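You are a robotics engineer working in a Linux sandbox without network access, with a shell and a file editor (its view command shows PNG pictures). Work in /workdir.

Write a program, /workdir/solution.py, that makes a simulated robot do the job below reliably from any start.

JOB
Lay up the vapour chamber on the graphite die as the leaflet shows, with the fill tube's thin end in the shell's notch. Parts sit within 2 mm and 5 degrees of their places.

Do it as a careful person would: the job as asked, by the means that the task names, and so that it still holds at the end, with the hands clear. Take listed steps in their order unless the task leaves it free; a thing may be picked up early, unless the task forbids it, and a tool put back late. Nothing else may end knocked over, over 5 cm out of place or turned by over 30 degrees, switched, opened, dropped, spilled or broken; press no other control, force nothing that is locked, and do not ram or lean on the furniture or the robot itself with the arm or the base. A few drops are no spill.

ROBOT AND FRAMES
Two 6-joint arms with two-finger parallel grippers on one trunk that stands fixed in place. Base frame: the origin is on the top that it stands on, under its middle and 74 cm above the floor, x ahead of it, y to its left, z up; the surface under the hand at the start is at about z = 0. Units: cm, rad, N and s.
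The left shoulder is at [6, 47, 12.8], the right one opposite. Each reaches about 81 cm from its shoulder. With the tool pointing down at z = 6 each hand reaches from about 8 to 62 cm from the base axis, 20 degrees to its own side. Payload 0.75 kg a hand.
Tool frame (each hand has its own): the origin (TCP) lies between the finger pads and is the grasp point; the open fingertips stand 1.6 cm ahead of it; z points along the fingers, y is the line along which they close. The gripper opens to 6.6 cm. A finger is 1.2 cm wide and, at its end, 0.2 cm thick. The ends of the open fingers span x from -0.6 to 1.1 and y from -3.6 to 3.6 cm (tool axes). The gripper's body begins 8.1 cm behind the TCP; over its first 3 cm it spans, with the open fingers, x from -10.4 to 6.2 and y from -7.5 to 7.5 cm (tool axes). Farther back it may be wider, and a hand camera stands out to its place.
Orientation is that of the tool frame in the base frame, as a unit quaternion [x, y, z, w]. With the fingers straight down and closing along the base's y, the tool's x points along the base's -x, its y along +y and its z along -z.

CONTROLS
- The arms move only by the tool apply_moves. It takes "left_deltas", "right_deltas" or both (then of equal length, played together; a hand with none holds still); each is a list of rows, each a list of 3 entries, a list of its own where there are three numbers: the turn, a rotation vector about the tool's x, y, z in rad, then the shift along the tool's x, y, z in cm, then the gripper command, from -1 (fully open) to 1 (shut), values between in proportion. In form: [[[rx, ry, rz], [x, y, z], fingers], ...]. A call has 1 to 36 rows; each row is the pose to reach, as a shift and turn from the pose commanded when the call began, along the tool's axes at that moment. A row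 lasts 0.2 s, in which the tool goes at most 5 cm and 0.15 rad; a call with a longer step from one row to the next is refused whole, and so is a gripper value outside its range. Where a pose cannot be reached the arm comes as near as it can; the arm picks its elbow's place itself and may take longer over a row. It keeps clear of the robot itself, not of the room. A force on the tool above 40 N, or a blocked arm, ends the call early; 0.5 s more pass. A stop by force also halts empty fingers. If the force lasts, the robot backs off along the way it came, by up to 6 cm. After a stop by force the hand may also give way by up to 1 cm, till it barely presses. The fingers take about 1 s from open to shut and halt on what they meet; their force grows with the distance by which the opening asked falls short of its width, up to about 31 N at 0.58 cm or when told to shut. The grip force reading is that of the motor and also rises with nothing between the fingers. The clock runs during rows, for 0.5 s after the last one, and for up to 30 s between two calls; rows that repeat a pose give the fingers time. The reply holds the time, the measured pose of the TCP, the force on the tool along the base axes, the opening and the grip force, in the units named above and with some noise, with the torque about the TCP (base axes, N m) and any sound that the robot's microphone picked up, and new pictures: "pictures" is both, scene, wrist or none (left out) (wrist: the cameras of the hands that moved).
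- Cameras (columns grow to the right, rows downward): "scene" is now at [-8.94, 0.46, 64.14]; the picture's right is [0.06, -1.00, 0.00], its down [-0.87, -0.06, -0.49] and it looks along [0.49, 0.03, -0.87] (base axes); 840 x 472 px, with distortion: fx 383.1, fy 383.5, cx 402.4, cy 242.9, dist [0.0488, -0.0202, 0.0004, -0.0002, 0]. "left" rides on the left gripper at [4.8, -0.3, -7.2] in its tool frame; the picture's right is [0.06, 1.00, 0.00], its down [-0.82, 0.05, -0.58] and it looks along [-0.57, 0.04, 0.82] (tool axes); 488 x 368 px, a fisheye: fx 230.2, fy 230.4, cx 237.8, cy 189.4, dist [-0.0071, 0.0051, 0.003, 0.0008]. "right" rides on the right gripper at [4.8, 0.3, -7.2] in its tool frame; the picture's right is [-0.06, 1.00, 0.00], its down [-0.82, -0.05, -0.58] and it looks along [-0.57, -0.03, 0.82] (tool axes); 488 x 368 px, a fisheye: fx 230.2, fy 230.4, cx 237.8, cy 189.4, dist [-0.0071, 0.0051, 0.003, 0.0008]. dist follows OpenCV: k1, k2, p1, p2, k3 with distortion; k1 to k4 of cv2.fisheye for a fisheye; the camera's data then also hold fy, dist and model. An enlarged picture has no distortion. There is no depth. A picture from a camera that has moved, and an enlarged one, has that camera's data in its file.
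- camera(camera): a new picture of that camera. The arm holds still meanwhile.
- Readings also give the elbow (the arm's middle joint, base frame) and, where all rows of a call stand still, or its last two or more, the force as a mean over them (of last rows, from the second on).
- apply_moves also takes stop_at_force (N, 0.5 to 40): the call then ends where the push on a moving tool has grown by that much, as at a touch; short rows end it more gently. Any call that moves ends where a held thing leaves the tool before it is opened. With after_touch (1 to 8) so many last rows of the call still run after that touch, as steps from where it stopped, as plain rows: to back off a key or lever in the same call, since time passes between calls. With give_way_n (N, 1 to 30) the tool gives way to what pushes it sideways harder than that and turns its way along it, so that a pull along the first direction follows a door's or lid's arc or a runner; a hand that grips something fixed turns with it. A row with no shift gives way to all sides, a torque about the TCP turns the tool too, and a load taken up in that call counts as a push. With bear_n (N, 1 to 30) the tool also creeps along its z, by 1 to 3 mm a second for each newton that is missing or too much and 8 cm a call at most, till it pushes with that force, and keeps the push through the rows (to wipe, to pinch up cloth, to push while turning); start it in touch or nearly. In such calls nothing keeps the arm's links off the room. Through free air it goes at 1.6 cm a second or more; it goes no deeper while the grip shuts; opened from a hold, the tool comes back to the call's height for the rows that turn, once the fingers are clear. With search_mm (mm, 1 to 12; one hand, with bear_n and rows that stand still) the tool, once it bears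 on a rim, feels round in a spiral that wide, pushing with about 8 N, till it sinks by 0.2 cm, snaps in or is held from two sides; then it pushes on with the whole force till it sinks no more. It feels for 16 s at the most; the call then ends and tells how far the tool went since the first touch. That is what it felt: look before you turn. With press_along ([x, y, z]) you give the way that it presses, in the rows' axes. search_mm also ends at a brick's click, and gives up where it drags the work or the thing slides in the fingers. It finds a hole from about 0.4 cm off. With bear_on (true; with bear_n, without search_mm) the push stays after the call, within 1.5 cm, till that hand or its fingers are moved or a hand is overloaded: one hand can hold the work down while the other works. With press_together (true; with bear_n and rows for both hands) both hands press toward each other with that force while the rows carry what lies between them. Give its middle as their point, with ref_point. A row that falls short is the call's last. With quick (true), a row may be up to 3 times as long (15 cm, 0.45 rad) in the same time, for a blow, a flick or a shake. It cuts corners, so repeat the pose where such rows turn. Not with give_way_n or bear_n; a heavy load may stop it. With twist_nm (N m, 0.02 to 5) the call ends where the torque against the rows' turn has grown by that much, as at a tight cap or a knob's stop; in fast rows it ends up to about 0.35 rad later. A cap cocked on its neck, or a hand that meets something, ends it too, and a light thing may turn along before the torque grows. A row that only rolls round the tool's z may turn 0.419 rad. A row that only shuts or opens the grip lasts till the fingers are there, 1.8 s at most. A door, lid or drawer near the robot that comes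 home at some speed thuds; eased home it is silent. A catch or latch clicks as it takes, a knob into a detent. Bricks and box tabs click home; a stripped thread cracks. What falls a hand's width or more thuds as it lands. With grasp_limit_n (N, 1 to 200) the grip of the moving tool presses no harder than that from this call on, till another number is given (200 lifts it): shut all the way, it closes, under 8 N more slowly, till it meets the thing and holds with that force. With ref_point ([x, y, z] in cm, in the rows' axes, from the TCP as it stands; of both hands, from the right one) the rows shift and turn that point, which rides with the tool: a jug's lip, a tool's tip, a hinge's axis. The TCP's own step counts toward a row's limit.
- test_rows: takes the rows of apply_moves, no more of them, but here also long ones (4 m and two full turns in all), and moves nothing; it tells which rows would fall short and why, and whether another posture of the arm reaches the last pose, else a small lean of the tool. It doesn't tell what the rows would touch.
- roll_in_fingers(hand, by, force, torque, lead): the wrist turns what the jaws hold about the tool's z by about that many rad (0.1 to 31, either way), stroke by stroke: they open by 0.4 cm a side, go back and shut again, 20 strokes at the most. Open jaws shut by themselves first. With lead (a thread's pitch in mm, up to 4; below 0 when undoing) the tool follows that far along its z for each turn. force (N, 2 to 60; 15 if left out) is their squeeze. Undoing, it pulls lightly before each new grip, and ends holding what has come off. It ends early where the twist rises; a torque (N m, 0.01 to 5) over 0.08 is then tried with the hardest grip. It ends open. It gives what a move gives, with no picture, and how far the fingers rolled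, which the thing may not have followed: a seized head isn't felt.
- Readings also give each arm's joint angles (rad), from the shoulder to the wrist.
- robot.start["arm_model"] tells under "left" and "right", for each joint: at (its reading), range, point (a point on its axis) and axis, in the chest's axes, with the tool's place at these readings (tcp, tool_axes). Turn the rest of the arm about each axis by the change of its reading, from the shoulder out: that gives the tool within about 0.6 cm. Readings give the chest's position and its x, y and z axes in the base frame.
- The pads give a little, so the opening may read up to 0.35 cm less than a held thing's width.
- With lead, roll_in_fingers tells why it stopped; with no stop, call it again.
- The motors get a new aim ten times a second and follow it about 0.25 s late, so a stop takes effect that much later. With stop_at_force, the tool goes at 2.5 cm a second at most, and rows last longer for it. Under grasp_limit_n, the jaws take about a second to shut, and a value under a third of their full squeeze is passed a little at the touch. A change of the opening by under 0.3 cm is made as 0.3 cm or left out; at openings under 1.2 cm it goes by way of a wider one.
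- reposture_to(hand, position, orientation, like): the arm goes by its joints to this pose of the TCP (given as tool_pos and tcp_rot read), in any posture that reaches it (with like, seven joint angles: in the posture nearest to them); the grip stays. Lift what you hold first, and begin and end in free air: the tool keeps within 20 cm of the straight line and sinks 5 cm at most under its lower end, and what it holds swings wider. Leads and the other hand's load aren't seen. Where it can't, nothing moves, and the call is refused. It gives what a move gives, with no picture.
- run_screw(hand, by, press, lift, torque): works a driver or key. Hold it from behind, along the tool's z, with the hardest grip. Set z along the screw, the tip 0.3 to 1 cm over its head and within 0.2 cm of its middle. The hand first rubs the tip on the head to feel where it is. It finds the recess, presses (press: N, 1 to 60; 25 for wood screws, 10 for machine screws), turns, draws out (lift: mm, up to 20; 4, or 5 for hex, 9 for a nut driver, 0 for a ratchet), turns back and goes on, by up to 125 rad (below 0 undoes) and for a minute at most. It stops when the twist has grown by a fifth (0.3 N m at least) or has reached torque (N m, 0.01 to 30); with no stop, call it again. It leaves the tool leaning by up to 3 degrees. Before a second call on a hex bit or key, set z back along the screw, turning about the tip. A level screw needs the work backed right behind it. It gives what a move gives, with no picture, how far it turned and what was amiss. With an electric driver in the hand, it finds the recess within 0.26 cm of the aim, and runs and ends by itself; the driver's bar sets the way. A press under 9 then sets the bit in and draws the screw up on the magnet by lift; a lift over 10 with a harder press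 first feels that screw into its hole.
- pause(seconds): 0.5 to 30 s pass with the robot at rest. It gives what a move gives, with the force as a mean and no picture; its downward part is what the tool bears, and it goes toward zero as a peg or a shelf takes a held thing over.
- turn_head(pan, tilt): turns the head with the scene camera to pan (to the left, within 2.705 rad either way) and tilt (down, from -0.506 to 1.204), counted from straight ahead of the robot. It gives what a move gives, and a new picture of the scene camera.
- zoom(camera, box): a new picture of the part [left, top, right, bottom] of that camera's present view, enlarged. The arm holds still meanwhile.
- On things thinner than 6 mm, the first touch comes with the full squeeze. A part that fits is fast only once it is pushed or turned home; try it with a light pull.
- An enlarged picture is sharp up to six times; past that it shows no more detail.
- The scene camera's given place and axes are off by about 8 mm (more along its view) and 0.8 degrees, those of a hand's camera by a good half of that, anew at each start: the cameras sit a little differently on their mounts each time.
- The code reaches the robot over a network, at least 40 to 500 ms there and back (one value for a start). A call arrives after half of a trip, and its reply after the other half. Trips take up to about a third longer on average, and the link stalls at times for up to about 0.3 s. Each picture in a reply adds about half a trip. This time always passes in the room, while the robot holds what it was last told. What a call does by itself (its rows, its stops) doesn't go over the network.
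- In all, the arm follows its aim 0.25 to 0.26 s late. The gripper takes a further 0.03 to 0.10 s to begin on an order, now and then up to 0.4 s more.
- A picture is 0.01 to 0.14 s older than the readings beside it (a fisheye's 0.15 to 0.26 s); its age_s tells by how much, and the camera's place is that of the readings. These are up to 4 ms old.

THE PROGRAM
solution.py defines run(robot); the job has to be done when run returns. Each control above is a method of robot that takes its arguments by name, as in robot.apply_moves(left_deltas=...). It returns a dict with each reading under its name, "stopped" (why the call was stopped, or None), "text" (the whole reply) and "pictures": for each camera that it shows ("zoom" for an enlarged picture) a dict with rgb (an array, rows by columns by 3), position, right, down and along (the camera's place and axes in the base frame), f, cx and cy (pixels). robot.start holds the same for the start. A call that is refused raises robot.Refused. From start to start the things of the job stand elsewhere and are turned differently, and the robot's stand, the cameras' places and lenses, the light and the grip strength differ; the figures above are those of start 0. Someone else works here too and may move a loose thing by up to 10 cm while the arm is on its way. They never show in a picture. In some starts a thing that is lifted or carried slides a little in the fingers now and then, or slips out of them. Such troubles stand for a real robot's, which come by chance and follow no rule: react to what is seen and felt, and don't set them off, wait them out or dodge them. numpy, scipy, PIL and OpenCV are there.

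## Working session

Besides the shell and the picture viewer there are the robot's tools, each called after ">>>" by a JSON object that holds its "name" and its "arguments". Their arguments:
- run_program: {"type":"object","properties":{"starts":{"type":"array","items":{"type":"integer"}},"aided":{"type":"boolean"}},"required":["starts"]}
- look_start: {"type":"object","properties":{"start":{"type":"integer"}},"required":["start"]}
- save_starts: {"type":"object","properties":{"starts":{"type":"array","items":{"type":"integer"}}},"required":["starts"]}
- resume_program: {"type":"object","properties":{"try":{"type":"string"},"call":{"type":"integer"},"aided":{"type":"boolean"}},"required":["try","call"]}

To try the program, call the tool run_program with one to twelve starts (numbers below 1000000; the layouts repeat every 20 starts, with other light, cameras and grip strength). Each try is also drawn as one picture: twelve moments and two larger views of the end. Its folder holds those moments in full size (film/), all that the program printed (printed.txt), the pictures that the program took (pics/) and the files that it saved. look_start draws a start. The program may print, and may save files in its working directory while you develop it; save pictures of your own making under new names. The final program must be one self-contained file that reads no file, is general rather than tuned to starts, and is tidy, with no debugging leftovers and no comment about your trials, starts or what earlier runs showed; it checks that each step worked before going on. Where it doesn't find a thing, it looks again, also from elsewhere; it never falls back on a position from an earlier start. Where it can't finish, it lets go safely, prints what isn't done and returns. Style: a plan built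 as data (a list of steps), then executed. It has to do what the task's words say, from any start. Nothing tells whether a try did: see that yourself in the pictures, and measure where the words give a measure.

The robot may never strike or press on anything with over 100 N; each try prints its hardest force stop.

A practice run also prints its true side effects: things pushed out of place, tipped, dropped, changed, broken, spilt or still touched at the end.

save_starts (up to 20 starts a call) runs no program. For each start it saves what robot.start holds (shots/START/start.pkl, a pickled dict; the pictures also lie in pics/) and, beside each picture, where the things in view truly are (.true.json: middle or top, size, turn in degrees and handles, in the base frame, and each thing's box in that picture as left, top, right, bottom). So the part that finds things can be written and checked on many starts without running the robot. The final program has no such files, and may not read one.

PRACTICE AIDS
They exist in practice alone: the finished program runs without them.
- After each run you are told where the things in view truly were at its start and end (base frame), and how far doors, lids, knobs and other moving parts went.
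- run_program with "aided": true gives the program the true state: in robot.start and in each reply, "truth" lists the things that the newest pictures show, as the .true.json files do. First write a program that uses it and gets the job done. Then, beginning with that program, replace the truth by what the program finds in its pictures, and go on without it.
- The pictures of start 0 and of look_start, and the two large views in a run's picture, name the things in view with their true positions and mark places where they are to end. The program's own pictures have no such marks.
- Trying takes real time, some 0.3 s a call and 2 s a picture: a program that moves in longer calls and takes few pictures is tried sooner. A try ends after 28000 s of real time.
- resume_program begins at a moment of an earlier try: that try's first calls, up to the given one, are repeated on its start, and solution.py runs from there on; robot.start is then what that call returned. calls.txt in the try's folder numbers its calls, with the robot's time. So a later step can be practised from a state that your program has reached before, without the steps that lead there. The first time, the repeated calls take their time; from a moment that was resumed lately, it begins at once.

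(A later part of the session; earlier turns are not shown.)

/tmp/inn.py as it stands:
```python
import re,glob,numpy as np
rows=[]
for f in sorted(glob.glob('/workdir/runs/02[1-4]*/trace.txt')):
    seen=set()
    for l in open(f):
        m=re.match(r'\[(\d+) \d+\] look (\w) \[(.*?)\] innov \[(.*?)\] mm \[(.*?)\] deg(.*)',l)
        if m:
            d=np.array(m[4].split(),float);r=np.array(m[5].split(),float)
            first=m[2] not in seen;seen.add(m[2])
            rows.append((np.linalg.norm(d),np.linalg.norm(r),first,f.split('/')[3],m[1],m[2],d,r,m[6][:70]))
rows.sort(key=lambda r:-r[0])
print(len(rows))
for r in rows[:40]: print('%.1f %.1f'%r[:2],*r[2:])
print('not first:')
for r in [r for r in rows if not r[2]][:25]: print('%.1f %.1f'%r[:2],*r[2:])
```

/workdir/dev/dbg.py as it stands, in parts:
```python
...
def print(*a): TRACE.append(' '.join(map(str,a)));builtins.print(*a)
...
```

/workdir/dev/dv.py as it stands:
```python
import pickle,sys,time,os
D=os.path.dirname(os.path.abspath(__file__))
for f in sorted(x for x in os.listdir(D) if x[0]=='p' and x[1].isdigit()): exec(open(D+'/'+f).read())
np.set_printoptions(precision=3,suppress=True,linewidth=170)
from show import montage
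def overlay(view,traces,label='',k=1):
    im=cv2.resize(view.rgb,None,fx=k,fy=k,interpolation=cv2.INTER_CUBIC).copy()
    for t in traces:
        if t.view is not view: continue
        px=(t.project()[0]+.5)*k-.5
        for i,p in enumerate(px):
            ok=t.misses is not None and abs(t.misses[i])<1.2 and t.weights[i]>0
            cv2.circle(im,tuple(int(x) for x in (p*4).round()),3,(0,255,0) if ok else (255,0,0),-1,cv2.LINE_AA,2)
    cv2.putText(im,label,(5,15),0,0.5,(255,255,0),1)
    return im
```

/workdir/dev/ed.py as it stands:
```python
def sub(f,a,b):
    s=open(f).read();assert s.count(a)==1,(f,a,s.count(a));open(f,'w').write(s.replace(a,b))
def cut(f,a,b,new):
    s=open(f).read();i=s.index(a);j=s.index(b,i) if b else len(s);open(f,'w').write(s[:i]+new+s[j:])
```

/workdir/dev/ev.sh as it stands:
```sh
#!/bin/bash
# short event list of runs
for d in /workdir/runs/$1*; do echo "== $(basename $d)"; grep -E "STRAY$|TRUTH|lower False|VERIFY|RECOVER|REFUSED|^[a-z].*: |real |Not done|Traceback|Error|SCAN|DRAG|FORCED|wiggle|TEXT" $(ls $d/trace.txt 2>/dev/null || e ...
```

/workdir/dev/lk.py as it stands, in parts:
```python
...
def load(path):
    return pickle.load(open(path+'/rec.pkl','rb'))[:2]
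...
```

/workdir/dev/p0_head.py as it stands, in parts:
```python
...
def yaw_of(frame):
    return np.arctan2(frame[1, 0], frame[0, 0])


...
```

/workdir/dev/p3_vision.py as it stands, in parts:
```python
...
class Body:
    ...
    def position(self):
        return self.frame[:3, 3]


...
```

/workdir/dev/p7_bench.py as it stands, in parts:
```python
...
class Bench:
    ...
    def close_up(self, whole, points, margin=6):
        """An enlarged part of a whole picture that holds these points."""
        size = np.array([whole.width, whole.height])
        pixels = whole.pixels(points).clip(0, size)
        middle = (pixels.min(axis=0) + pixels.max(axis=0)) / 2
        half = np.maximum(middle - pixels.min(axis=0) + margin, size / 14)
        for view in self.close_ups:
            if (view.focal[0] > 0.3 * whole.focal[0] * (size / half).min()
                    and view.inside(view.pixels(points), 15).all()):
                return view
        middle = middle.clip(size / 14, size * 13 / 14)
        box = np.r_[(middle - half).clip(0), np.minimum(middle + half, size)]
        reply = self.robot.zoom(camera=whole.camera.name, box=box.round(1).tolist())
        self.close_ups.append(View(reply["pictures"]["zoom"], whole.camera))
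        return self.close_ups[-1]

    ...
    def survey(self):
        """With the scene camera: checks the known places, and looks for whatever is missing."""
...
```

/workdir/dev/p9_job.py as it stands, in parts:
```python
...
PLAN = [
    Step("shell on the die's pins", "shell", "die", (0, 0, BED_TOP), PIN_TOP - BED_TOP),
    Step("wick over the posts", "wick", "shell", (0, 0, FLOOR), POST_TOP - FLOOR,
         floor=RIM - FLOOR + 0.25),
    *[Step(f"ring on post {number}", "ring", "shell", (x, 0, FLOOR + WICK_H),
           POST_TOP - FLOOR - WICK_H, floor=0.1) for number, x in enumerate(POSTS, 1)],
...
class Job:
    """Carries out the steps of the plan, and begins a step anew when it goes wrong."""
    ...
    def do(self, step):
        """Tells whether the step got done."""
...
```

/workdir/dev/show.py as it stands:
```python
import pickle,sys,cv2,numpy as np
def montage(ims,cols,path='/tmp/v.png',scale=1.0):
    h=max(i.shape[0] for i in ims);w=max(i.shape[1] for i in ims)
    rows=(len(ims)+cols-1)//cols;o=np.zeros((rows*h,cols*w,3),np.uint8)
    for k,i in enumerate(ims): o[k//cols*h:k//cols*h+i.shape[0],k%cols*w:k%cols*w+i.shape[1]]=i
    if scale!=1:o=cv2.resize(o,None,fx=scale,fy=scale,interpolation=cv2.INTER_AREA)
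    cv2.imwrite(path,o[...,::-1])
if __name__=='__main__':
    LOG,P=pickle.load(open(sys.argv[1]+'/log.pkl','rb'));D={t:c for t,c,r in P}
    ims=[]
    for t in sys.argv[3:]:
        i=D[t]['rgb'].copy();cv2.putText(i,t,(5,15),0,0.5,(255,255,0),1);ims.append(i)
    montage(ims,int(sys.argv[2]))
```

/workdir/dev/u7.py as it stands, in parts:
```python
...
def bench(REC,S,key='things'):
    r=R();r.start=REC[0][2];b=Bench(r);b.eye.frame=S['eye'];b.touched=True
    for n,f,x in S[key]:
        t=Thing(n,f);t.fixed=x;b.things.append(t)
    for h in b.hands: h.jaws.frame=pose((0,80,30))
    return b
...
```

>>> {"name": "run_program", "arguments": {"starts": [40,41,42,43,44,45,46,47,48,49,50,51]}}

```text
start 40: the program did not end by itself; ended at 33 s after 15 calls; force stops 0; side effects: none; picture: runs/026_start40/film.png
truly, at the start (base frame, cm): milled shell middle [4.0, 25.1, 2.3], turned -94.0 degrees; holed wick middle [12.4, 24.5, 1.9], turned -94.0 degrees; sintered ring middle [21.2, -19.0, 2.0], turned -95.0 degrees; sintered ring middle [20.8, -23.5, 2.0], turned -95.0 degrees; sintered ring middle [20.3, -27.9, 2.0], turned -95.0 degrees; fill tube middle [16.3, -25.3, 2.2], turned -95.0 degrees; closing sheet middle [20.9, 23.9, 1.9], turned -94.0 degrees; pressure block middle [5.6, -12.6, 1.5], turned 106.0 degrees; ring weight middle [30.2, -12.5, 1.3], turned -46.0 degrees; lay-up leaflet middle [46.6, 16.0, 13.3], turned -91.0 degrees; pegged board middle [18.2, -23.2, 1.1], turned -95.0 degrees; ribbed board middle [12.4, 24.5, 0.9], turned -94.0 degrees; mesh roll middle [53.0, -42.0, 8.0], turned -80.0 degrees
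truly, at the end (base frame, cm): milled shell middle [4.0, 25.1, 2.3], turned -94.0 degrees; holed wick middle [12.4, 24.5, 1.9], turned -94.0 degrees; sintered ring middle [21.2, -19.0, 2.0], turned -95.0 degrees; sintered ring middle [20.8, -23.5, 2.0], turned -95.0 degrees; sintered ring middle [20.3, -27.9, 2.0], turned -95.0 degrees; fill tube middle [16.3, -25.3, 2.2], turned -95.0 degrees; closing sheet middle [20.9, 23.9, 1.9], turned -94.0 degrees; pressure block middle [5.6, -12.6, 1.5], turned 106.0 degrees; ring weight middle [30.2, -12.5, 1.3], turned -46.0 degrees; mesh roll middle [51.5, -51.5, 8.0], turned -105.0 degrees; shell carton middle [49.5, 55.0, 5.5], turned -86.0 degrees; mesh roll middle [53.0, -42.0, 8.0], turned -80.0 degrees; pegged board middle [18.2, -23.2, 1.1], turned -95.0 degrees; ribbed board middle [12.4, 24.5, 0.9], turned -94.0 degrees; lay-up leaflet middle [46.6, 16.0, 13.3], turned -91.0 degrees

start 41: the program ran to its end; ended at 891 s after 501 calls; force stops 0; side effects: none; picture: runs/026_start41/film.png
truly, at the start (base frame, cm): milled shell middle [18.5, 24.1, 2.3], turned -63.0 degrees; holed wick middle [26.1, 27.9, 1.9], turned -63.0 degrees; sintered ring middle [19.3, -4.6, 2.0], turned -66.0 degrees; sintered ring middle [21.1, -8.7, 2.0], turned -66.0 degrees; sintered ring middle [23.0, -12.8, 2.0], turned -66.0 degrees; fill tube middle [18.2, -12.6, 2.2], turned -66.0 degrees; closing sheet middle [33.7, 31.8, 1.9], turned -63.0 degrees; pressure block middle [35.2, -17.1, 1.5], turned -56.0 degrees; ring weight middle [22.2, -32.1, 1.3], turned 43.0 degrees; pegged board middle [18.8, -9.8, 1.1], turned -66.0 degrees; ribbed board middle [26.1, 27.9, 0.9], turned -63.0 degrees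; lay-up leaflet middle [56.5, 11.2, 13.3], turned -92.0 degrees
truly, at the end (base frame, cm): milled shell middle [35.0, 5.0, 3.9], turned -90.0 degrees; sintered ring middle [35.0, 7.8, 4.0], turned -66.0 degrees; fill tube middle [30.0, 2.4, 3.9], turned -90.0 degrees; closing sheet middle [35.0, 5.0, 4.3], turned -90.0 degrees; pressure block middle [35.0, 5.0, 6.0], turned 90.0 degrees; ring weight middle [35.0, 4.9, 7.4], turned 65.0 degrees; ribbed board middle [26.1, 27.9, 0.9], turned -63.0 degrees; shell carton middle [59.5, 55.0, 5.5], turned -86.0 degrees; mesh roll middle [61.5, -51.5, 8.0], turned -105.0 degrees; mesh roll middle [63.0, -42.0, 8.0], turned -80.0 degrees
The lay-up is done.

start 42: the program ran to its end; ended at 720 s after 479 calls; force stops 0; side effects: none; picture: runs/026_start42/film.png
truly, at the start (base frame, cm): milled shell middle [8.9, 24.8, 2.3], turned -85.0 degrees; holed wick middle [17.4, 25.5, 1.9], turned -85.0 degrees; sintered ring middle [18.7, -18.4, 2.0], turned -106.0 degrees; sintered ring middle [17.4, -22.8, 2.0], turned -106.0 degrees; sintered ring middle [16.1, -27.1, 2.0], turned -106.0 degrees; fill tube middle [12.7, -23.8, 2.2], turned -106.0 degrees; closing sheet middle [25.8, 26.3, 1.9], turned -85.0 degrees; pressure block middle [30.3, -34.5, 1.5], turned -90.0 degrees; ring weight middle [38.8, -12.4, 1.3], turned -90.0 degrees; lay-up leaflet middle [53.2, 7.5, 13.3], turned -89.0 degrees; ribbed board middle [17.4, 25.5, 0.9], turned -85.0 degrees; pegged board middle [14.9, -22.0, 1.1], turned -106.0 degrees; mesh roll middle [58.0, -47.0, 8.0], turned -80.0 degrees
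truly, at the end (base frame, cm): milled shell middle [30.0, 0.0, 3.9], turned -90.0 degrees; holed wick middle [30.0, -0.1, 3.7], turned -90.0 degrees; sintered ring middle [30.1, 2.8, 4.0], turned 122.0 degrees; sintered ring middle [30.1, -2.8, 4.0], turned -103.0 degrees; fill tube middle [25.0, -2.6, 3.9], turned -90.0 degrees; closing sheet middle [30.0, 0.0, 4.3], turned -90.0 degrees; pressure block middle [30.1, 0.0, 6.0], turned -90.0 degrees; ring weight middle [30.1, 0.0, 7.4], turned -135.0 degrees; ribbed board middle [17.4, 25.5, 0.9], turned -85.0 degrees; shell carton middle [54.5, 50.0, 5.5], turned -86.0 degrees; mesh roll middle [56.5, -56.5, 8.0], turned -105.0 degrees; mesh roll middle [58.0, -47.0, 8.0], turned -80.0 degrees; pegged board middle [15.0, -22.1, 1.1], turned -106.0 degrees
closing sheet on the pins: stopped in row 1 (left hand): the held thing left the tool; the commanded pose is now the measured one
The lay-up is done.

start 43: the program ran to its end; ended at 802 s after 463 calls; force stops 0; side effects: none; picture: runs/026_start43/film.png
truly, at the start (base frame, cm): milled shell middle [20.8, 31.0, 2.3], turned -61.0 degrees; holed wick middle [28.2, 35.1, 1.9], turned -61.0 degrees; sintered ring middle [12.8, -5.8, 2.0], turned -89.0 degrees; sintered ring middle [12.9, -10.3, 2.0], turned -89.0 degrees; sintered ring middle [13.0, -14.8, 2.0], turned -89.0 degrees; fill tube middle [8.7, -12.7, 2.2], turned -89.0 degrees; closing sheet middle [35.7, 39.1, 1.9], turned -61.0 degrees; pressure block middle [32.8, -20.1, 1.5], turned -130.0 degrees; ring weight middle [38.0, 2.1, 1.3], turned 111.0 degrees; ribbed board middle [28.2, 35.1, 0.9], turned -61.0 degrees; pegged board middle [10.3, -10.4, 1.1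], turned -89.0 degrees; lay-up leaflet middle [53.9, 10.0, 13.3], turned -90.0 degrees; shell carton middle [54.5, 60.0, 5.5], turned -86.0 degrees
truly, at the end (base frame, cm): milled shell middle [30.0, 9.9, 3.9], turned -90.0 degrees; fill tube middle [25.0, 7.4, 3.9], turned -90.0 degrees; closing sheet middle [30.0, 10.0, 4.3], turned -90.0 degrees; pressure block middle [30.0, 10.0, 6.0], turned -89.0 degrees; ring weight middle [30.0, 10.0, 7.4], turned -135.0 degrees; ribbed board middle [28.2, 35.1, 0.9], turned -61.0 degrees; mesh roll middle [56.5, -46.5, 8.0], turned -105.0 degrees; shell carton middle [54.5, 60.0, 5.5], turned -86.0 degrees; mesh roll middle [58.0, -37.0, 8.0], turned -80.0 degrees
The lay-up is done.

start 44: the program did not end by itself; ended at 43 s after 16 calls; force stops 0; side effects: none; picture: runs/026_start44/film.png
truly, at the start (base frame, cm): milled shell middle [26.8, 23.2, 2.3], turned -84.0 degrees; holed wick middle [35.2, 24.1, 1.9], turned -84.0 degrees; sintered ring middle [19.3, -5.6, 2.0], turned -70.0 degrees; sintered ring middle [20.8, -9.8, 2.0], turned -70.0 degrees; sintered ring middle [22.3, -14.1, 2.0], turned -70.0 degrees; fill tube middle [17.6, -13.4, 2.2], turned -70.0 degrees; closing sheet middle [43.7, 24.9, 1.9], turned -84.0 degrees; pressure block middle [36.1, -21.1, 1.5], turned -109.0 degrees; ring weight middle [57.0, -28.5, 1.3], turned -117.0 degrees; ribbed board middle [35.2, 24.1, 0.9], turned -84.0 degrees; pegged board middle [18.4, -10.7, 1.1], turned -70.0 degrees; lay-up leaflet middle [61.2, 3.5, 13.3], turned -88.0 degrees
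truly, at the end (base frame, cm): milled shell middle [26.8, 23.2, 2.3], turned -84.0 degrees; holed wick middle [35.2, 24.1, 1.9], turned -84.0 degrees; sintered ring middle [19.3, -5.6, 2.0], turned -70.0 degrees; sintered ring middle [20.8, -9.8, 2.0], turned -70.0 degrees; sintered ring middle [22.3, -14.1, 2.0], turned -70.0 degrees; fill tube middle [17.6, -13.4, 2.2], turned -70.0 degrees; closing sheet middle [43.7, 24.9, 1.9], turned -84.0 degrees; pressure block middle [36.1, -21.1, 1.5], turned -109.0 degrees; ring weight middle [57.0, -28.5, 1.3], turned -117.0 degrees; ribbed board middle [35.2, 24.1, 0.9], turned -84.0 degrees; shell carton middle [64.5, 50.0, 5.5], turned -86.0 degrees; pegged board middle [18.4, -10.7, 1.1], turned -70.0 degrees

start 45: the program ran to its end; ended at 1095 s after 503 calls; force stops 0; side effects: none; picture: runs/026_start45/film.png
truly, at the start (base frame, cm): milled shell middle [15.0, 25.1, 2.3], turned -74.0 degrees; holed wick middle [23.1, 27.4, 1.9], turned -74.0 degrees; sintered ring middle [25.1, -24.5, 2.0], turned -108.0 degrees; sintered ring middle [23.6, -28.8, 2.0], turned -108.0 degrees; sintered ring middle [22.2, -33.0, 2.0], turned -108.0 degrees; fill tube middle [18.9, -29.6, 2.2], turned -108.0 degrees; closing sheet middle [31.3, 29.7, 1.9], turned -74.0 degrees; pressure block middle [43.2, -35.0, 1.5], turned -49.0 degrees; ring weight middle [9.3, -4.4, 1.3], turned 122.0 degrees; pegged board middle [21.2, -27.9, 1.1], turned -108.0 degrees; ribbed board middle [23.1, 27.4, 0.9], turned -74.0 degrees; lay-up leaflet middle [52.1, -2.3, 13.3], turned -89.0 degrees; mesh roll middle [58.0, -47.0, 8.0], turned -80.0 degrees
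truly, at the end (base frame, cm): milled shell middle [30.0, 0.0, 3.9], turned -90.0 degrees; fill tube middle [25.0, -2.6, 3.9], turned -90.0 degrees; closing sheet middle [30.0, 0.0, 4.3], turned -90.0 degrees; pressure block middle [30.0, 0.0, 6.0], turned 90.0 degrees; ring weight middle [30.1, -0.1, 7.4], turned 146.0 degrees; pegged board middle [21.1, -28.0, 1.1], turned -108.0 degrees; ribbed board middle [23.1, 27.4, 0.9], turned -74.0 degrees; shell carton middle [54.5, 50.0, 5.5], turned -86.0 degrees; mesh roll middle [56.5, -56.5, 8.0], turned -105.0 degrees; mesh roll middle [58.0, -47.0, 8.0], turned -80.0 degrees
wick over the posts: stopped in row 7 (left hand): the held thing left the tool; the commanded pose is now the measured one
The lay-up is done.

start 46: the program ran to its end; ended at 754 s after 477 calls; force stops 0; side effects: none; picture: runs/026_start46/film.png
truly, at the start (base frame, cm): milled shell middle [15.0, 24.3, 2.3], turned -60.0 degrees; holed wick middle [22.3, 28.6, 1.9], turned -60.0 degrees; sintered ring middle [5.6, -16.9, 2.0], turned -61.0 degrees; sintered ring middle [7.8, -20.9, 2.0], turned -61.0 degrees; sintered ring middle [10.0, -24.8, 2.0], turned -61.0 degrees; fill tube middle [5.2, -25.0, 2.2], turned -61.0 degrees; closing sheet middle [29.7, 32.9, 1.9], turned -60.0 degrees; pressure block middle [29.0, -29.9, 1.5], turned 169.0 degrees; ring weight middle [32.3, -7.2, 1.3], turned -24.0 degrees; lay-up leaflet middle [48.9, 0.0, 13.3], turned -90.0 degrees; ribbed board middle [22.3, 28.6, 0.9], turned -60.0 degrees; pegged board middle [5.5, -22.1, 1.1], turned -61.0 degrees; shell carton middle [49.5, 50.0, 5.5], turned -86.0 degrees; mesh roll middle [53.0, -47.0, 8.0], turned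 -80.0 degrees
truly, at the end (base frame, cm): milled shell middle [25.0, 0.0, 3.9], turned -90.0 degrees; sintered ring middle [25.1, 2.8, 4.0], turned -57.0 degrees; fill tube middle [20.0, -2.6, 3.9], turned -90.0 degrees; closing sheet middle [25.0, 0.0, 4.3], turned -90.0 degrees; pressure block middle [25.1, 0.0, 6.0], turned -90.0 degrees; ring weight middle [25.1, 0.0, 7.4], turned -135.0 degrees; shell carton middle [49.5, 50.0, 5.5], turned -86.0 degrees; ribbed board middle [22.3, 28.6, 0.9], turned -60.0 degrees; mesh roll middle [53.0, -47.0, 8.0], turned -80.0 degrees; mesh roll middle [51.5, -56.5, 8.0], turned -105.0 degrees; pegged board middle [5.5, -22.1, 1.1], turned -61.0 degrees
The lay-up is done.

start 47: the program did not end by itself; ended at 48 s after 15 calls; force stops 0; side effects: none; picture: runs/026_start47/film.png
truly, at the start (base frame, cm): milled shell middle [-0.1, 15.6, 2.3], turned -96.0 degrees; holed wick middle [8.3, 14.6, 1.9], turned -96.0 degrees; sintered ring middle [13.5, -24.2, 2.0], turned -128.0 degrees; sintered ring middle [10.7, -27.7, 2.0], turned -128.0 degrees; sintered ring middle [8.0, -31.3, 2.0], turned -128.0 degrees; fill tube middle [5.9, -26.9, 2.2], turned -128.0 degrees; closing sheet middle [16.8, 13.7, 1.9], turned -96.0 degrees; pressure block middle [31.6, -32.9, 1.5], turned 65.0 degrees; ring weight middle [34.0, -6.9, 1.3], turned -144.0 degrees; lay-up leaflet middle [48.9, -5.0, 13.3], turned -90.0 degrees; mesh roll middle [53.0, -52.0, 8.0], turned -80.0 degrees; mesh roll middle [51.5, -61.5, 8.0], turned -105.0 degrees; ribbed board middle [8.3, 14.6, 0.9], turned -96.0 degrees; pegged board middle [8.7, -26.1, 1.1], turned -128.0 degrees; fan carton middle [73.0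, -55.5, 5.5], turned 88.0 degrees
truly, at the end (base frame, cm): milled shell middle [-0.1, 15.6, 2.3], turned -96.0 degrees; holed wick middle [8.3, 14.6, 1.9], turned -96.0 degrees; sintered ring middle [13.5, -24.2, 2.0], turned -128.0 degrees; sintered ring middle [10.7, -27.7, 2.0], turned -128.0 degrees; sintered ring middle [8.0, -31.3, 2.0], turned -128.0 degrees; fill tube middle [5.9, -26.9, 2.2], turned -128.0 degrees; closing sheet middle [16.8, 13.7, 1.9], turned -96.0 degrees; pressure block middle [31.6, -32.9, 1.5], turned 65.0 degrees; ring weight middle [34.0, -6.9, 1.3], turned -144.0 degrees; shell carton middle [49.5, 45.0, 5.5], turned -86.0 degrees; mesh roll middle [53.0, -52.0, 8.0], turned -80.0 degrees; mesh roll middle [51.5, -61.5, 8.0], turned -105.0 degrees; pegged board middle [8.7, -26.1, 1.1], turned -128.0 degrees

start 48: the program ran to its end; ended at 1380 s after 603 calls; force stops 0; side effects: none; picture: runs/026_start48/film.png
truly, at the start (base frame, cm): milled shell middle [19.0, 27.3, 2.3], turned -80.0 degrees; holed wick middle [27.3, 28.7, 1.9], turned -80.0 degrees; sintered ring middle [15.3, -20.5, 2.0], turned -72.0 degrees; sintered ring middle [16.7, -24.8, 2.0], turned -72.0 degrees; sintered ring middle [18.0, -29.1, 2.0], turned -72.0 degrees; fill tube middle [13.3, -28.3, 2.2], turned -72.0 degrees; closing sheet middle [35.7, 30.2, 1.9], turned -80.0 degrees; pressure block middle [26.8, -26.9, 1.5], turned 92.0 degrees; ring weight middle [31.3, -13.1, 1.3], turned 165.0 degrees; lay-up leaflet middle [53.4, -0.9, 13.3], turned -88.0 degrees; ribbed board middle [27.3, 28.7, 0.9], turned -80.0 degrees; pegged board middle [14.2, -25.6, 1.1], turned -72.0 degrees; mesh roll middle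 [58.0, -47.0, 8.0], turned -80.0 degrees
truly, at the end (base frame, cm): milled shell middle [30.0, 0.0, 3.9], turned -90.0 degrees; sintered ring middle [30.1, 0.0, 4.0], turned -74.0 degrees; sintered ring middle [30.0, 2.8, 4.0], turned -43.0 degrees; fill tube middle [25.1, -2.6, 3.9], turned -90.0 degrees; closing sheet middle [30.0, 0.0, 4.3], turned -90.0 degrees; pressure block middle [30.0, 0.1, 6.0], turned -90.0 degrees; ring weight middle [30.1, 0.1, 7.4], turned 166.0 degrees; ribbed board middle [27.3, 28.7, 0.9], turned -80.0 degrees; shell carton middle [54.5, 50.0, 5.5], turned -86.0 degrees; pegged board middle [14.3, -25.7, 1.1], turned -73.0 degrees; mesh roll middle [56.5, -56.5, 8.0], turned -105.0 degrees; mesh roll middle [58.0, -47.0, 8.0], turned -80.0 degrees
wick over the posts: stopped in row 5 (left hand): the held thing left the tool; the commanded pose is now the measured one
pressure block on the pins: the block is not where it was
pressure block on the pins: stopped in row 8 (right hand): the held thing left the tool; the commanded pose is now the measured one
The lay-up is done.

start 49: the program ran to its end; ended at 975 s after 536 calls; force stops 0; side effects: none; picture: runs/026_start49/film.png
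truly, at the start (base frame, cm): milled shell middle [21.0, 28.1, 2.3], turned -62.0 degrees; holed wick middle [28.5, 32.0, 1.9], turned -62.0 degrees; sintered ring middle [22.9, 1.3, 2.0], turned -83.0 degrees; sintered ring middle [23.5, -3.2, 2.0], turned -83.0 degrees; sintered ring middle [24.0, -7.7, 2.0], turned -83.0 degrees; fill tube middle [19.5, -6.0, 2.2], turned -83.0 degrees; closing sheet middle [36.1, 36.0, 1.9], turned -62.0 degrees; pressure block middle [35.2, -15.3, 1.5], turned -51.0 degrees; ring weight middle [26.1, -26.7, 1.3], turned -99.0 degrees; pegged board middle [20.9, -3.5, 1.1], turned -83.0 degrees; ribbed board middle [28.5, 32.0, 0.9], turned -62.0 degrees; lay-up leaflet middle [59.5, 13.3, 13.3], turned -97.0 degrees; shell carton middle [64.5, 60.0, 5.5], turned -86.0 degrees
truly, at the end (base frame, cm): milled shell middle [40.0, 10.0, 3.9], turned -90.0 degrees; sintered ring middle [40.0, 12.9, 4.0], turned -112.0 degrees; fill tube middle [35.0, 7.4, 3.9], turned -90.0 degrees; closing sheet middle [40.0, 10.0, 4.3], turned -90.0 degrees; pressure block middle [40.0, 10.0, 6.0], turned -90.0 degrees; ring weight middle [39.9, 10.0, 7.4], turned -76.0 degrees; ribbed board middle [28.5, 32.0, 0.9], turned -62.0 degrees; mesh roll middle [66.5, -46.5, 8.0], turned -105.0 degrees
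shell on the die's pins: stopped in row 6 (left hand): the held thing left the tool; the commanded pose is now the measured one
wick over the posts: stopped in row 5 (left hand): the held thing left the tool; the commanded pose is now the measured one
The lay-up is done.

start 50: the program ran to its end; ended at 785 s after 449 calls; force stops 0; side effects: none; picture: runs/026_start50/film.png
truly, at the start (base frame, cm): milled shell middle [20.2, 28.3, 2.3], turned -94.0 degrees; holed wick middle [28.7, 27.7, 1.9], turned -94.0 degrees; sintered ring middle [20.5, -17.2, 2.0], turned -104.0 degrees; sintered ring middle [19.4, -21.5, 2.0], turned -104.0 degrees; sintered ring middle [18.4, -25.9, 2.0], turned -104.0 degrees; fill tube middle [14.8, -22.8, 2.2], turned -104.0 degrees; closing sheet middle [37.2, 27.2, 1.9], turned -94.0 degrees; pressure block middle [25.4, -41.5, 1.5], turned 12.0 degrees; ring weight middle [36.1, -25.4, 1.3], turned -41.0 degrees; pegged board middle [16.9, -20.9, 1.1], turned -104.0 degrees; lay-up leaflet middle [52.2, -3.1, 13.3], turned -90.0 degrees; ribbed board middle [28.7, 27.7, 0.9], turned -94.0 degrees; mesh roll middle [58.0, -47.0, 8.0], turned -80.0 degrees
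truly, at the end (base frame, cm): milled shell middle [30.0, 0.0, 3.9], turned -90.0 degrees; sintered ring middle [30.0, 0.0, 4.0], turned -90.0 degrees; sintered ring middle [30.0, 2.9, 4.0], turned -52.0 degrees; fill tube middle [25.0, -2.6, 3.9], turned -90.0 degrees; closing sheet middle [30.0, 0.0, 4.3], turned 90.0 degrees; pressure block middle [30.1, 0.0, 6.0], turned 90.0 degrees; ring weight middle [30.0, 0.0, 7.4], turned -86.0 degrees; ribbed board middle [28.7, 27.7, 0.9], turned -94.0 degrees; shell carton middle [54.5, 50.0, 5.5], turned -86.0 degrees; mesh roll middle [56.5, -56.5, 8.0], turned -105.0 degrees; mesh roll middle [58.0, -47.0, 8.0], turned -80.0 degrees; pegged board middle [16.9, -21.0, 1.1], turned -104.0 degrees
The lay-up is done.

start 51: the program ran to its end; ended at 1088 s after 548 calls; force stops 0; side effects: none; picture: runs/026_start51/film.png
truly, at the start (base frame, cm): milled shell middle [6.4, 27.0, 2.3], turned -94.0 degrees; holed wick middle [14.9, 26.4, 1.9], turned -94.0 degrees; sintered ring middle [16.3, -17.4, 2.0], turned -96.0 degrees; sintered ring middle [15.8, -21.9, 2.0], turned -96.0 degrees; sintered ring middle [15.3, -26.4, 2.0], turned -96.0 degrees; fill tube middle [11.4, -23.7, 2.2], turned -96.0 degrees; closing sheet middle [23.3, 25.7, 1.9], turned -94.0 degrees; pressure block middle [1.3, -16.8, 1.5], turned 67.0 degrees; ring weight middle [25.2, -16.4, 1.3], turned 89.0 degrees; lay-up leaflet middle [40.7, -1.1, 13.3], turned -94.0 degrees; pegged board middle [13.2, -21.6, 1.1], turned -96.0 degrees; ribbed board middle [14.9, 26.4, 0.9], turned -94.0 degrees; mesh roll middle [48.0, -47.0, 8.0], turned -80.0 degrees
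truly, at the end (base frame, cm): milled shell middle [20.0, 0.0, 3.9], turned -90.0 degrees; sintered ring middle [20.0, 2.8, 4.0], turned -91.0 degrees; fill tube middle [15.0, -2.5, 3.9], turned -90.0 degrees; closing sheet middle [20.0, 0.1, 4.3], turned -90.0 degrees; pressure block middle [20.0, 0.0, 6.0], turned 90.0 degrees; ring weight middle [20.1, 0.0, 7.4], turned 45.0 degrees; shell carton middle [44.5, 50.0, 5.5], turned -86.0 degrees; mesh roll middle [48.0, -47.0, 8.0], turned -80.0 degrees; mesh roll middle [46.5, -56.5, 8.0], turned -105.0 degrees; ribbed board middle [14.9, 26.4, 0.9], turned -94.0 degrees; pegged board middle [13.0, -21.6, 1.1], turned -96.0 degrees
wick over the posts: stopped in row 7 (left hand): the held thing left the tool; the commanded pose is now the measured one
ring weight on the block's peg: stopped in row 8 (right hand): the held thing left the tool; the commanded pose is now the measured one
The lay-up is done.
```

```bash
cd /workdir/runs; for s in 40 44 47; do echo "== $s"; ls -la --time-style=full-iso 026_start$s 026_start$s/pics | cut -c24-; cat 026_start$s/printed.txt; cat 026_start$s/calls.txt; done 2>&1 | cut -c1-150 | head -150; free -m; nproc; uptime
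```

```text
== 40


nt    4096 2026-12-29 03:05:44.346605917 +0000 .
nt    4096 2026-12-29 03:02:34.686614434 +0000 ..
nt     241 1970-01-01 00:00:00.000000000 +0000 calls.txt
nt    4096 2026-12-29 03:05:44.330605918 +0000 film
nt 1150944 1970-01-01 00:00:00.000000000 +0000 film.png
nt    4096 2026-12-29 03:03:42.907126172 +0000 pics
nt       0 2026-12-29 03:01:21.110712758 +0000 printed.txt
nt   92051 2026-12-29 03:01:20.490631275 +0000 solution.py



t   4096 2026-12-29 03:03:42.907126172 +0000 .
t   4096 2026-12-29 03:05:44.346605917 +0000 ..
t    267 1970-01-01 00:00:00.000000000 +0000 000_left.json
t 258247 1970-01-01 00:00:00.000000000 +0000 000_left.png
t    272 1970-01-01 00:00:00.000000000 +0000 000_right.json
t 286562 1970-01-01 00:00:00.000000000 +0000 000_right.png
t    271 1970-01-01 00:00:00.000000000 +0000 000_scene.json
t 470082 1970-01-01 00:00:00.000000000 +0000 000_scene.png
t    196 1970-01-01 00:00:00.000000000 +0000 006_zoom.json
t 297323 1970-01-01 00:00:00.000000000 +0000 006_zoom.png
t    196 1970-01-01 00:00:00.000000000 +0000 007_zoom.json
t 350556 1970-01-01 00:00:00.000000000 +0000 007_zoom.png
t    271 1970-01-01 00:00:00.000000000 +0000 008_scene.json
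t 466834 1970-01-01 00:00:00.000000000 +0000 008_scene.png
t    193 1970-01-01 00:00:00.000000000 +0000 009_zoom.json
t 395993 1970-01-01 00:00:00.000000000 +0000 009_zoom.png
t    192 1970-01-01 00:00:00.000000000 +0000 011_zoom.json
t 425594 1970-01-01 00:00:00.000000000 +0000 011_zoom.png
t    194 1970-01-01 00:00:00.000000000 +0000 012_zoom.json
t 391757 1970-01-01 00:00:00.000000000 +0000 012_zoom.png
t    195 1970-01-01 00:00:00.000000000 +0000 013_zoom.json
t 411673 1970-01-01 00:00:00.000000000 +0000 013_zoom.png
t    194 1970-01-01 00:00:00.000000000 +0000 014_zoom.json
t 393654 1970-01-01 00:00:00.000000000 +0000 014_zoom.png
t    193 1970-01-01 00:00:00.000000000 +0000 016_zoom.json
t 395911 1970-01-01 00:00:00.000000000 +0000 016_zoom.png
t    195 1970-01-01 00:00:00.000000000 +0000 018_zoom.json
t 390125 1970-01-01 00:00:00.000000000 +0000 018_zoom.png
t    192 1970-01-01 00:00:00.000000000 +0000 019_zoom.json
t 370576 1970-01-01 00:00:00.000000000 +0000 019_zoom.png
1 3.4 s apply_moves
2 4.2 s reposture_to
3 7.3 s apply_moves
4 8.1 s reposture_to
5 8.2 s zoom
6 8.8 s zoom
7 9.3 s camera
8 17.7 s zoom
9 18.3 s zoom
10 19.0 s zoom
11 21.7 s zoom
12 23.3 s zoom
13 28.4 s zoom
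14 31.8 s zoom
15 32.9 s zoom
== 44


nt    4096 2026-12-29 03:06:06.438604925 +0000 .
nt    4096 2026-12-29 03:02:34.686614434 +0000 ..
nt     256 1970-01-01 00:00:00.000000000 +0000 calls.txt
nt    4096 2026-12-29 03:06:06.382604927 +0000 film
nt 1098559 1970-01-01 00:00:00.000000000 +0000 film.png
nt    4096 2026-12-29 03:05:54.857281257 +0000 pics
nt       0 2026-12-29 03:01:23.323267877 +0000 printed.txt
nt   92051 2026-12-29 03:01:21.651322971 +0000 solution.py



t   4096 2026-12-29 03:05:54.857281257 +0000 .
t   4096 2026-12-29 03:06:06.438604925 +0000 ..
t    269 1970-01-01 00:00:00.000000000 +0000 000_left.json
t 253704 1970-01-01 00:00:00.000000000 +0000 000_left.png
t    272 1970-01-01 00:00:00.000000000 +0000 000_right.json
t 270953 1970-01-01 00:00:00.000000000 +0000 000_right.png
t    273 1970-01-01 00:00:00.000000000 +0000 000_scene.json
t 554745 1970-01-01 00:00:00.000000000 +0000 000_scene.png
t    195 1970-01-01 00:00:00.000000000 +0000 006_zoom.json
t 279342 1970-01-01 00:00:00.000000000 +0000 006_zoom.png
t    196 1970-01-01 00:00:00.000000000 +0000 007_zoom.json
t 322299 1970-01-01 00:00:00.000000000 +0000 007_zoom.png
t    272 1970-01-01 00:00:00.000000000 +0000 008_scene.json
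t 553767 1970-01-01 00:00:00.000000000 +0000 008_scene.png
t    195 1970-01-01 00:00:00.000000000 +0000 009_zoom.json
t 478106 1970-01-01 00:00:00.000000000 +0000 009_zoom.png
t    194 1970-01-01 00:00:00.000000000 +0000 011_zoom.json
t 487298 1970-01-01 00:00:00.000000000 +0000 011_zoom.png
t    196 1970-01-01 00:00:00.000000000 +0000 012_zoom.json
t 499589 1970-01-01 00:00:00.000000000 +0000 012_zoom.png
t    196 1970-01-01 00:00:00.000000000 +0000 013_zoom.json
t 474369 1970-01-01 00:00:00.000000000 +0000 013_zoom.png
t    196 1970-01-01 00:00:00.000000000 +0000 014_zoom.json
t 478798 1970-01-01 00:00:00.000000000 +0000 014_zoom.png
t    196 1970-01-01 00:00:00.000000000 +0000 016_zoom.json
t 472547 1970-01-01 00:00:00.000000000 +0000 016_zoom.png
t    196 1970-01-01 00:00:00.000000000 +0000 018_zoom.json
t 474262 1970-01-01 00:00:00.000000000 +0000 018_zoom.png
t    196 1970-01-01 00:00:00.000000000 +0000 019_zoom.json
t 466786 1970-01-01 00:00:00.000000000 +0000 019_zoom.png
t    194 1970-01-01 00:00:00.000000000 +0000 021_zoom.json
t 492953 1970-01-01 00:00:00.000000000 +0000 021_zoom.png
1 3.2 s apply_moves
2 4.2 s reposture_to
3 7.1 s apply_moves
4 8.1 s reposture_to
5 8.3 s zoom
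6 9.2 s zoom
7 9.8 s camera
8 18.6 s zoom
9 19.4 s zoom
10 20.1 s zoom
11 23.4 s zoom
12 24.7 s zoom
13 30.1 s zoom
14 33.6 s zoom
15 41.8 s zoom
16 42.6 s zoom
== 47


nt    4096 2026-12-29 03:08:59.294597162 +0000 .
nt    4096 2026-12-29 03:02:34.686614434 +0000 ..
nt     243 1970-01-01 00:00:00.000000000 +0000 calls.txt
nt    4096 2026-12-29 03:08:59.274597163 +0000 film
nt 1111365 1970-01-01 00:00:00.000000000 +0000 film.png
nt    4096 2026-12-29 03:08:45.382597787 +0000 pics
nt       0 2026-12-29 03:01:53.034616305 +0000 printed.txt
nt   92051 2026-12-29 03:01:52.474511044 +0000 solution.py



t   4096 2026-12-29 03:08:45.382597787 +0000 .
t   4096 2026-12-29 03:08:59.294597162 +0000 ..
t    266 1970-01-01 00:00:00.000000000 +0000 000_left.json
t 243233 1970-01-01 00:00:00.000000000 +0000 000_left.png
t    272 1970-01-01 00:00:00.000000000 +0000 000_right.json
t 232498 1970-01-01 00:00:00.000000000 +0000 000_right.png
t    272 1970-01-01 00:00:00.000000000 +0000 000_scene.json
t 504338 1970-01-01 00:00:00.000000000 +0000 000_scene.png
t    193 1970-01-01 00:00:00.000000000 +0000 006_zoom.json
t 268117 1970-01-01 00:00:00.000000000 +0000 006_zoom.png
t    196 1970-01-01 00:00:00.000000000 +0000 007_zoom.json
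t 265759 1970-01-01 00:00:00.000000000 +0000 007_zoom.png
t    272 1970-01-01 00:00:00.000000000 +0000 008_scene.json
t 506099 1970-01-01 00:00:00.000000000 +0000 008_scene.png
t    194 1970-01-01 00:00:00.000000000 +0000 009_zoom.json
               total        used        free      shared  buff/cache   available
Mem:            3984         282        3781          13          88        3701
Swap:              0           0           0
2
 04:34:21 up  2:08,  0 users,  load average: 0.06, 0.01, 0.12
```

```bash
cd /workdir/runs; ls -la --time-style=full-iso 026_start*/trace.txt 026_start*/calls.txt | cut -c24-; grep -h "real " 026_start*/trace.txt; dmesg 2>/dev/null | tail -20; ps aux --sort=-rss | head -8 | cut -c1-200
```

```text
t   241 1970-01-01 00:00:00.000000000 +0000 026_start40/calls.txt
t 10328 1970-01-01 00:00:00.000000000 +0000 026_start41/calls.txt
t 32202 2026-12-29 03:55:56.346242846 +0000 026_start41/trace.txt
t  9793 1970-01-01 00:00:00.000000000 +0000 026_start42/calls.txt
t 31603 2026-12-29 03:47:27.471978860 +0000 026_start42/trace.txt
t  9464 1970-01-01 00:00:00.000000000 +0000 026_start43/calls.txt
t 29730 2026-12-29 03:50:31.109231389 +0000 026_start43/trace.txt
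t   256 1970-01-01 00:00:00.000000000 +0000 026_start44/calls.txt
t 10322 1970-01-01 00:00:00.000000000 +0000 026_start45/calls.txt
t 32587 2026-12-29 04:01:45.306204093 +0000 026_start45/trace.txt
t  9700 1970-01-01 00:00:00.000000000 +0000 026_start46/calls.txt
t 31271 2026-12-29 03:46:35.647371229 +0000 026_start46/trace.txt
t   243 1970-01-01 00:00:00.000000000 +0000 026_start47/calls.txt
t 12474 1970-01-01 00:00:00.000000000 +0000 026_start48/calls.txt
t 40932 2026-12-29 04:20:40.503927056 +0000 026_start48/trace.txt
t 10969 1970-01-01 00:00:00.000000000 +0000 026_start49/calls.txt
t 36247 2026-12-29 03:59:06.989828767 +0000 026_start49/trace.txt
t  9120 1970-01-01 00:00:00.000000000 +0000 026_start50/calls.txt
t 29132 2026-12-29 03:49:19.738488463 +0000 026_start50/trace.txt
t 11334 1970-01-01 00:00:00.000000000 +0000 026_start51/calls.txt
t 36569 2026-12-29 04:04:48.138866578 +0000 026_start51/trace.txt
[501 890] real 3198 s
[479 720] real 2727 s
[463 802] real 2947 s
[503 1095] real 3624 s
[477 754] real 2679 s
[603 1380] real 4721 s
[536 976] real 3392 s
[449 785] real 2801 s
[548 1088] real 3733 s
USER       PID %CPU %MEM    VSZ   RSS TTY      STAT START   TIME COMMAND
root         1  0.8  0.3  65268 13020 ?        S<Ll 02:25   1:08 /process_api --firecracker-init --addr 0.0.0.0:2024 --max-ws-buffer-size 32768 --block-local-connections --log-vsock-port 5002 --contro
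agent    15098  0.0  0.1   7112  4236 ?        R    04:34   0:00 ps aux --sort=-rss
agent    15100  0.0  0.0   7696  3416 ?        S    04:34   0:00 cut -c1-200
agent    15099  0.0  0.0   7696  3260 ?        S    04:34   0:00 head -8
agent     1021  0.0  0.0   5772  3152 ?        Ss   02:26   0:00 bash /dev/fd/3
agent    15089  0.0  0.0   5772  2888 ?        S    04:34   0:00 bash /dev/fd/3
```

```bash
cd /workdir/dev; X="wiggle|VERIFY .* True|RECOVER|STRAY|real " W=150 ./ev.sh 026 2>/dev/null; grep -c "VERIFY .* True" ../runs/026_start*/trace.txt; sed -i 's/02\[1-4\]/026/' /tmp/inn.py; python3 /tmp/inn.py | awk 'NR<=6 || (NR>=42 && NR<=48)' | cut -c1-150
```

```text
== 026_start40
== 026_start41
== 026_start42
closing sheet on the pins: stopped in row 1 (left hand): the held thing left the tool; the commanded pose is now the measured one
== 026_start43
== 026_start44
== 026_start45
wick over the posts: stopped in row 7 (left hand): the held thing left the tool; the commanded pose is now the measured one
== 026_start46
[288 454]   lower False
[294 463]   lower False
[453 711]   lower False
== 026_start47
== 026_start48
wick over the posts: stopped in row 5 (left hand): the held thing left the tool; the commanded pose is now the measured one
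[201 518]   lower False
[207 532]   lower False
[211 542]   lower False
[313 756]   lower False
[317 764]   lower False
pressure block on the pins: the block is not where it was
pressure block on the pins: stopped in row 8 (right hand): the held thing left the tool; the commanded pose is now the measured one
== 026_start49
shell on the die's pins: stopped in row 6 (left hand): the held thing left the tool; the commanded pose is now the measured one
wick over the posts: stopped in row 5 (left hand): the held thing left the tool; the commanded pose is now the measured one
[173 381]   lower False
== 026_start50
[42 88]   lower False
== 026_start51
wick over the posts: stopped in row 7 (left hand): the held thing left the tool; the commanded pose is now the measured one
ring weight on the block's peg: stopped in row 8 (right hand): the held thing left the tool; the commanded pose is now the measured one
../runs/026_start41/trace.txt:9
../runs/026_start42/trace.txt:9
../runs/026_start43/trace.txt:9
../runs/026_start45/trace.txt:9
../runs/026_start46/trace.txt:9
../runs/026_start48/trace.txt:9
../runs/026_start49/trace.txt:9
../runs/026_start50/trace.txt:9
../runs/026_start51/trace.txt:9
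764
30.6 3.4 True 026_start45 19 l [-20.4  21.5   7.6] [-0.8  2.1 -2.6]   ribb:0.46 shel:0.67 wick:0.52  13.0s
27.3 2.4 True 026_start45 154 r [ 0.4 27.3 -0.1] [ 2.   0.4 -1.3]   pegg:0.09 ring:0.66  10.8s
17.6 2.8 True 026_start51 20 l [-17.2   3.6  -1.6] [0.9 1.9 1.8]   ribb:0.53 shel:0.66 wick:0.20  12.3s
17.0 0.8 False 026_start41 266 r [13.6 -9.9  2.4] [-0.  -0.8  0.2]   pegg:0.26 tube:0.65  7.4s
15.9 3.6 True 026_start42 20 l [12.7 -6.5 -7.1] [-0.5 -2.3 -2.7]   ribb:0.39 shel:0.68 wick:0.44  133.6s
not first:
17.0 0.8 False 026_start41 266 r [13.6 -9.9  2.4] [-0.  -0.8  0.2]   pegg:0.26 tube:0.65  7.4s
11.2 0.1 False 026_start50 287 l [  0.8 -11.2  -0. ] [0.1 0.  0. ]   ribb:0.40 shee:0.65  7.0s
10.6 0.6 False 026_start45 35 l [10.4  1.3 -1.8] [0.4 0.4 0.1]   die:0.63 shel:0.69 hold [-0.04 -0.    0.06] d [ 0.3 -0.  -0.1] mm [-
10.3 0.8 False 026_start45 171 r [-8.4 -4.4  4.1] [ 0.3 -0.7 -0.2]   die:0.46 shel:0.55 ring:0.45 wick:0.22 hold [ 0.05  0.   -0.19] d [0
8.9 0.8 False 026_start43 369 r [-1.   8.7  1.4] [ 0.3 -0.7 -0.1]   die:0.70 shel:0.63 shee:0.76 bloc:0.70 weig:0.19 hold [ 0.32 -0.01  
8.8 0.6 False 026_start48 171 r [ 8.6  0.4 -1.8] [-0.1 -0.5 -0.4]   die:0.57 shel:0.50 ring:0.44 wick:0.31 hold [ 0.1 -0.  -0.1] d [-0.2
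```

```bash
cd /workdir/dev; export OMP_NUM_THREADS=1 OPENBLAS_NUM_THREADS=1; cat > mem.py <<'E'
"""replay a run's replies through the present sources; report peak memory: mem.py run ncalls"""
import glob,resource,tracemalloc
from dv import *
RR=pickle.load(open(glob.glob('/workdir/runs/'+sys.argv[1]+'*')[0]+'/rec.pkl','rb'))[0]
N=int(sys.argv[2])
class Stop(BaseException): pass
class Fake:
    start=RR[0][2];i=0
    class Refused(Exception): pass
    def __getattr__(s,n):
        def g(**k):
            s.i+=1
            c,p=tracemalloc.get_traced_memory();tracemalloc.reset_peak();LOG.append((s.i,n,c>>20,p>>20))
            if s.i>=min(N,len(RR)) or RR[s.i][0]!=n: print('stop at',s.i,n);raise Stop
            return RR[s.i][2]
        return g
LOG=[];t0=time.process_time();r0=resource.getrusage(0).ru_maxrss>>10;tracemalloc.start()
J=Job(Fake())
try:
    J.survey()
    for t in J.bench.things: print(t.name,t.position.round(2),round(np.degrees(yaw_of(t.frame)),1),end='; ')
    print()
    for st in PLAN: J.do(st)
except Stop: pass
print('rss before',r0,'peak',resource.getrusage(0).ru_maxrss>>10,'cpu %.0f'%(time.process_time()-t0))
print(' '.join('%d:%d/%d'%(i,c,p) for i,n,c,p in LOG[:40]));print('top',sorted(LOG,key=lambda l:-l[3])[:5])
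E
python3 mem.py 026_start42 60
```

```text
die [30.84  0.15 -0.  ] -90.0; ribbed board [17.98 25.81  0.  ] 95.4; pegged board [ 15.8  -21.98  -0.  ] 73.7; shell [ 9.7  25.07  1.8 ] -84.7; sheet [26.66 26.62  1.8 ] 95.3; wick [18.19 25.84  1.8 ] 95.3; block [ 31.19 -34.41   0.  ] 89.6; weight [ 39.65 -12.21   0.  ] 0.0; ring [ 19.56 -18.36   1.8 ] 0.0; ring [ 17.02 -27.05   1.8 ] -0.0; ring [ 18.29 -22.71   1.8 ] -0.0; tube [ 13.55 -23.72   2.2 ] -106.4; 
stop at 60 apply_moves
rss before 202 peak 700 cpu 40
1:4/13 2:4/4 3:4/4 4:4/4 5:4/4 6:4/62 7:4/62 8:45/100 9:86/116 10:127/159 11:169/207 12:223/268 13:276/336 14:329/367 15:383/421 16:436/466 17:412/484 18:412/412 19:5/412 20:7/9 21:30/95 22:30/30 23:5/30 24:7/9 25:37/79 26:37/37 27:5/37 28:7/9 29:37/80 30:37/37 31:37/37 32:37/37 33:37/37 34:37/37 35:5/37 36:7/9 37:44/120 38:44/44 39:44/44 40:5/44
top [(17, 'apply_moves', 412, 484), (16, 'zoom', 436, 466), (15, 'zoom', 383, 421), (18, 'pause', 412, 412), (19, 'camera', 5, 412)]
```

```bash
cd /workdir/dev; export OMP_NUM_THREADS=1 OPENBLAS_NUM_THREADS=1; python3 - <<'E'
from ed import *
sub('p7_bench.py','''        middle = middle.clip(size / 14, size * 13 / 14)
''','''        for view in [whole] + self.close_ups:
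            view.levels.clear()     # edge maps are large, and easily made again
        middle = middle.clip(size / 14, size * 13 / 14)
''')
E
(python3 mem.py 026_start48 700 > /tmp/m48.txt 2>&1 &) ; timeout 560 python3 mem.py 026_start42 700; cat /tmp/m48.txt
```

```text
die [30.84  0.15 -0.  ] -90.0; ribbed board [17.98 25.81  0.  ] 95.4; pegged board [ 15.8  -21.98  -0.  ] 73.7; shell [ 9.7  25.07  1.8 ] -84.7; sheet [26.66 26.62  1.8 ] 95.3; wick [18.19 25.84  1.8 ] 95.3; block [ 31.19 -34.41   0.  ] 89.6; weight [ 39.65 -12.21   0.  ] 0.0; ring [ 19.56 -18.36   1.8 ] 0.0; ring [ 17.02 -27.05   1.8 ] -0.0; ring [ 18.29 -22.71   1.8 ] -0.0; tube [ 13.55 -23.72   2.2 ] -106.4; 
closing sheet on the pins: stopped in row 1 (left hand): the held thing left the tool; the commanded pose is now the measured one
rss before 202 peak 434 cpu 349
1:4/13 2:4/4 3:4/4 4:4/4 5:4/4 6:4/62 7:4/62 8:8/100 9:13/79 10:17/86 11:24/98 12:28/122 13:33/141 14:37/124 15:42/129 16:46/126 17:95/126 18:95/95 19:5/95 20:7/9 21:30/95 22:30/30 23:5/30 24:7/9 25:37/79 26:37/37 27:5/37 28:7/9 29:37/80 30:37/37 31:37/37 32:37/37 33:37/37 34:37/37 35:5/37 36:7/9 37:44/120 38:44/44 39:44/44 40:5/44
top [(357, 'apply_moves', 89, 178), (365, 'pause', 52, 142), (13, 'zoom', 33, 141), (361, 'apply_moves', 52, 131), (15, 'zoom', 42, 129)]
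```

```bash
sleep 240; cut -c1-250 /tmp/m48.txt; pgrep -f mem.py
```

```text
die [30.11  0.56 -0.  ] -89.2; ribbed board [26.97 29.35  0.  ] 100.5; pegged board [ 14.59 -25.28  -0.  ] 108.7; shell [18.67 27.82  1.8 ] -79.5; sheet [35.45 30.94  1.8 ] 100.4; wick [27.05 29.38  1.8 ] 100.4; block [ 27.21 -26.46   0.  ] 93.0; wei
wick over the posts: stopped in row 5 (left hand): the held thing left the tool; the commanded pose is now the measured one
pressure block on the pins: the block is not where it was
pressure block on the pins: stopped in row 8 (right hand): the held thing left the tool; the commanded pose is now the measured one
rss before 244 peak 462 cpu 502
1:4/13 2:4/4 3:4/4 4:4/4 5:4/4 6:4/62 7:4/62 8:8/102 9:13/79 10:17/87 11:24/178 12:28/115 13:33/113 14:81/114 15:81/81 16:5/81 17:7/9 18:30/94 19:30/30 20:5/30 21:7/9 22:37/79 23:37/37 24:5/37 25:7/9 26:37/77 27:37/37 28:37/37 29:37/37 30:37/37 31:37
top [(11, 'zoom', 24, 178), (494, 'apply_moves', 52, 173), (455, 'apply_moves', 94, 162), (490, 'apply_moves', 89, 158), (463, 'apply_moves', 52, 154)]
```

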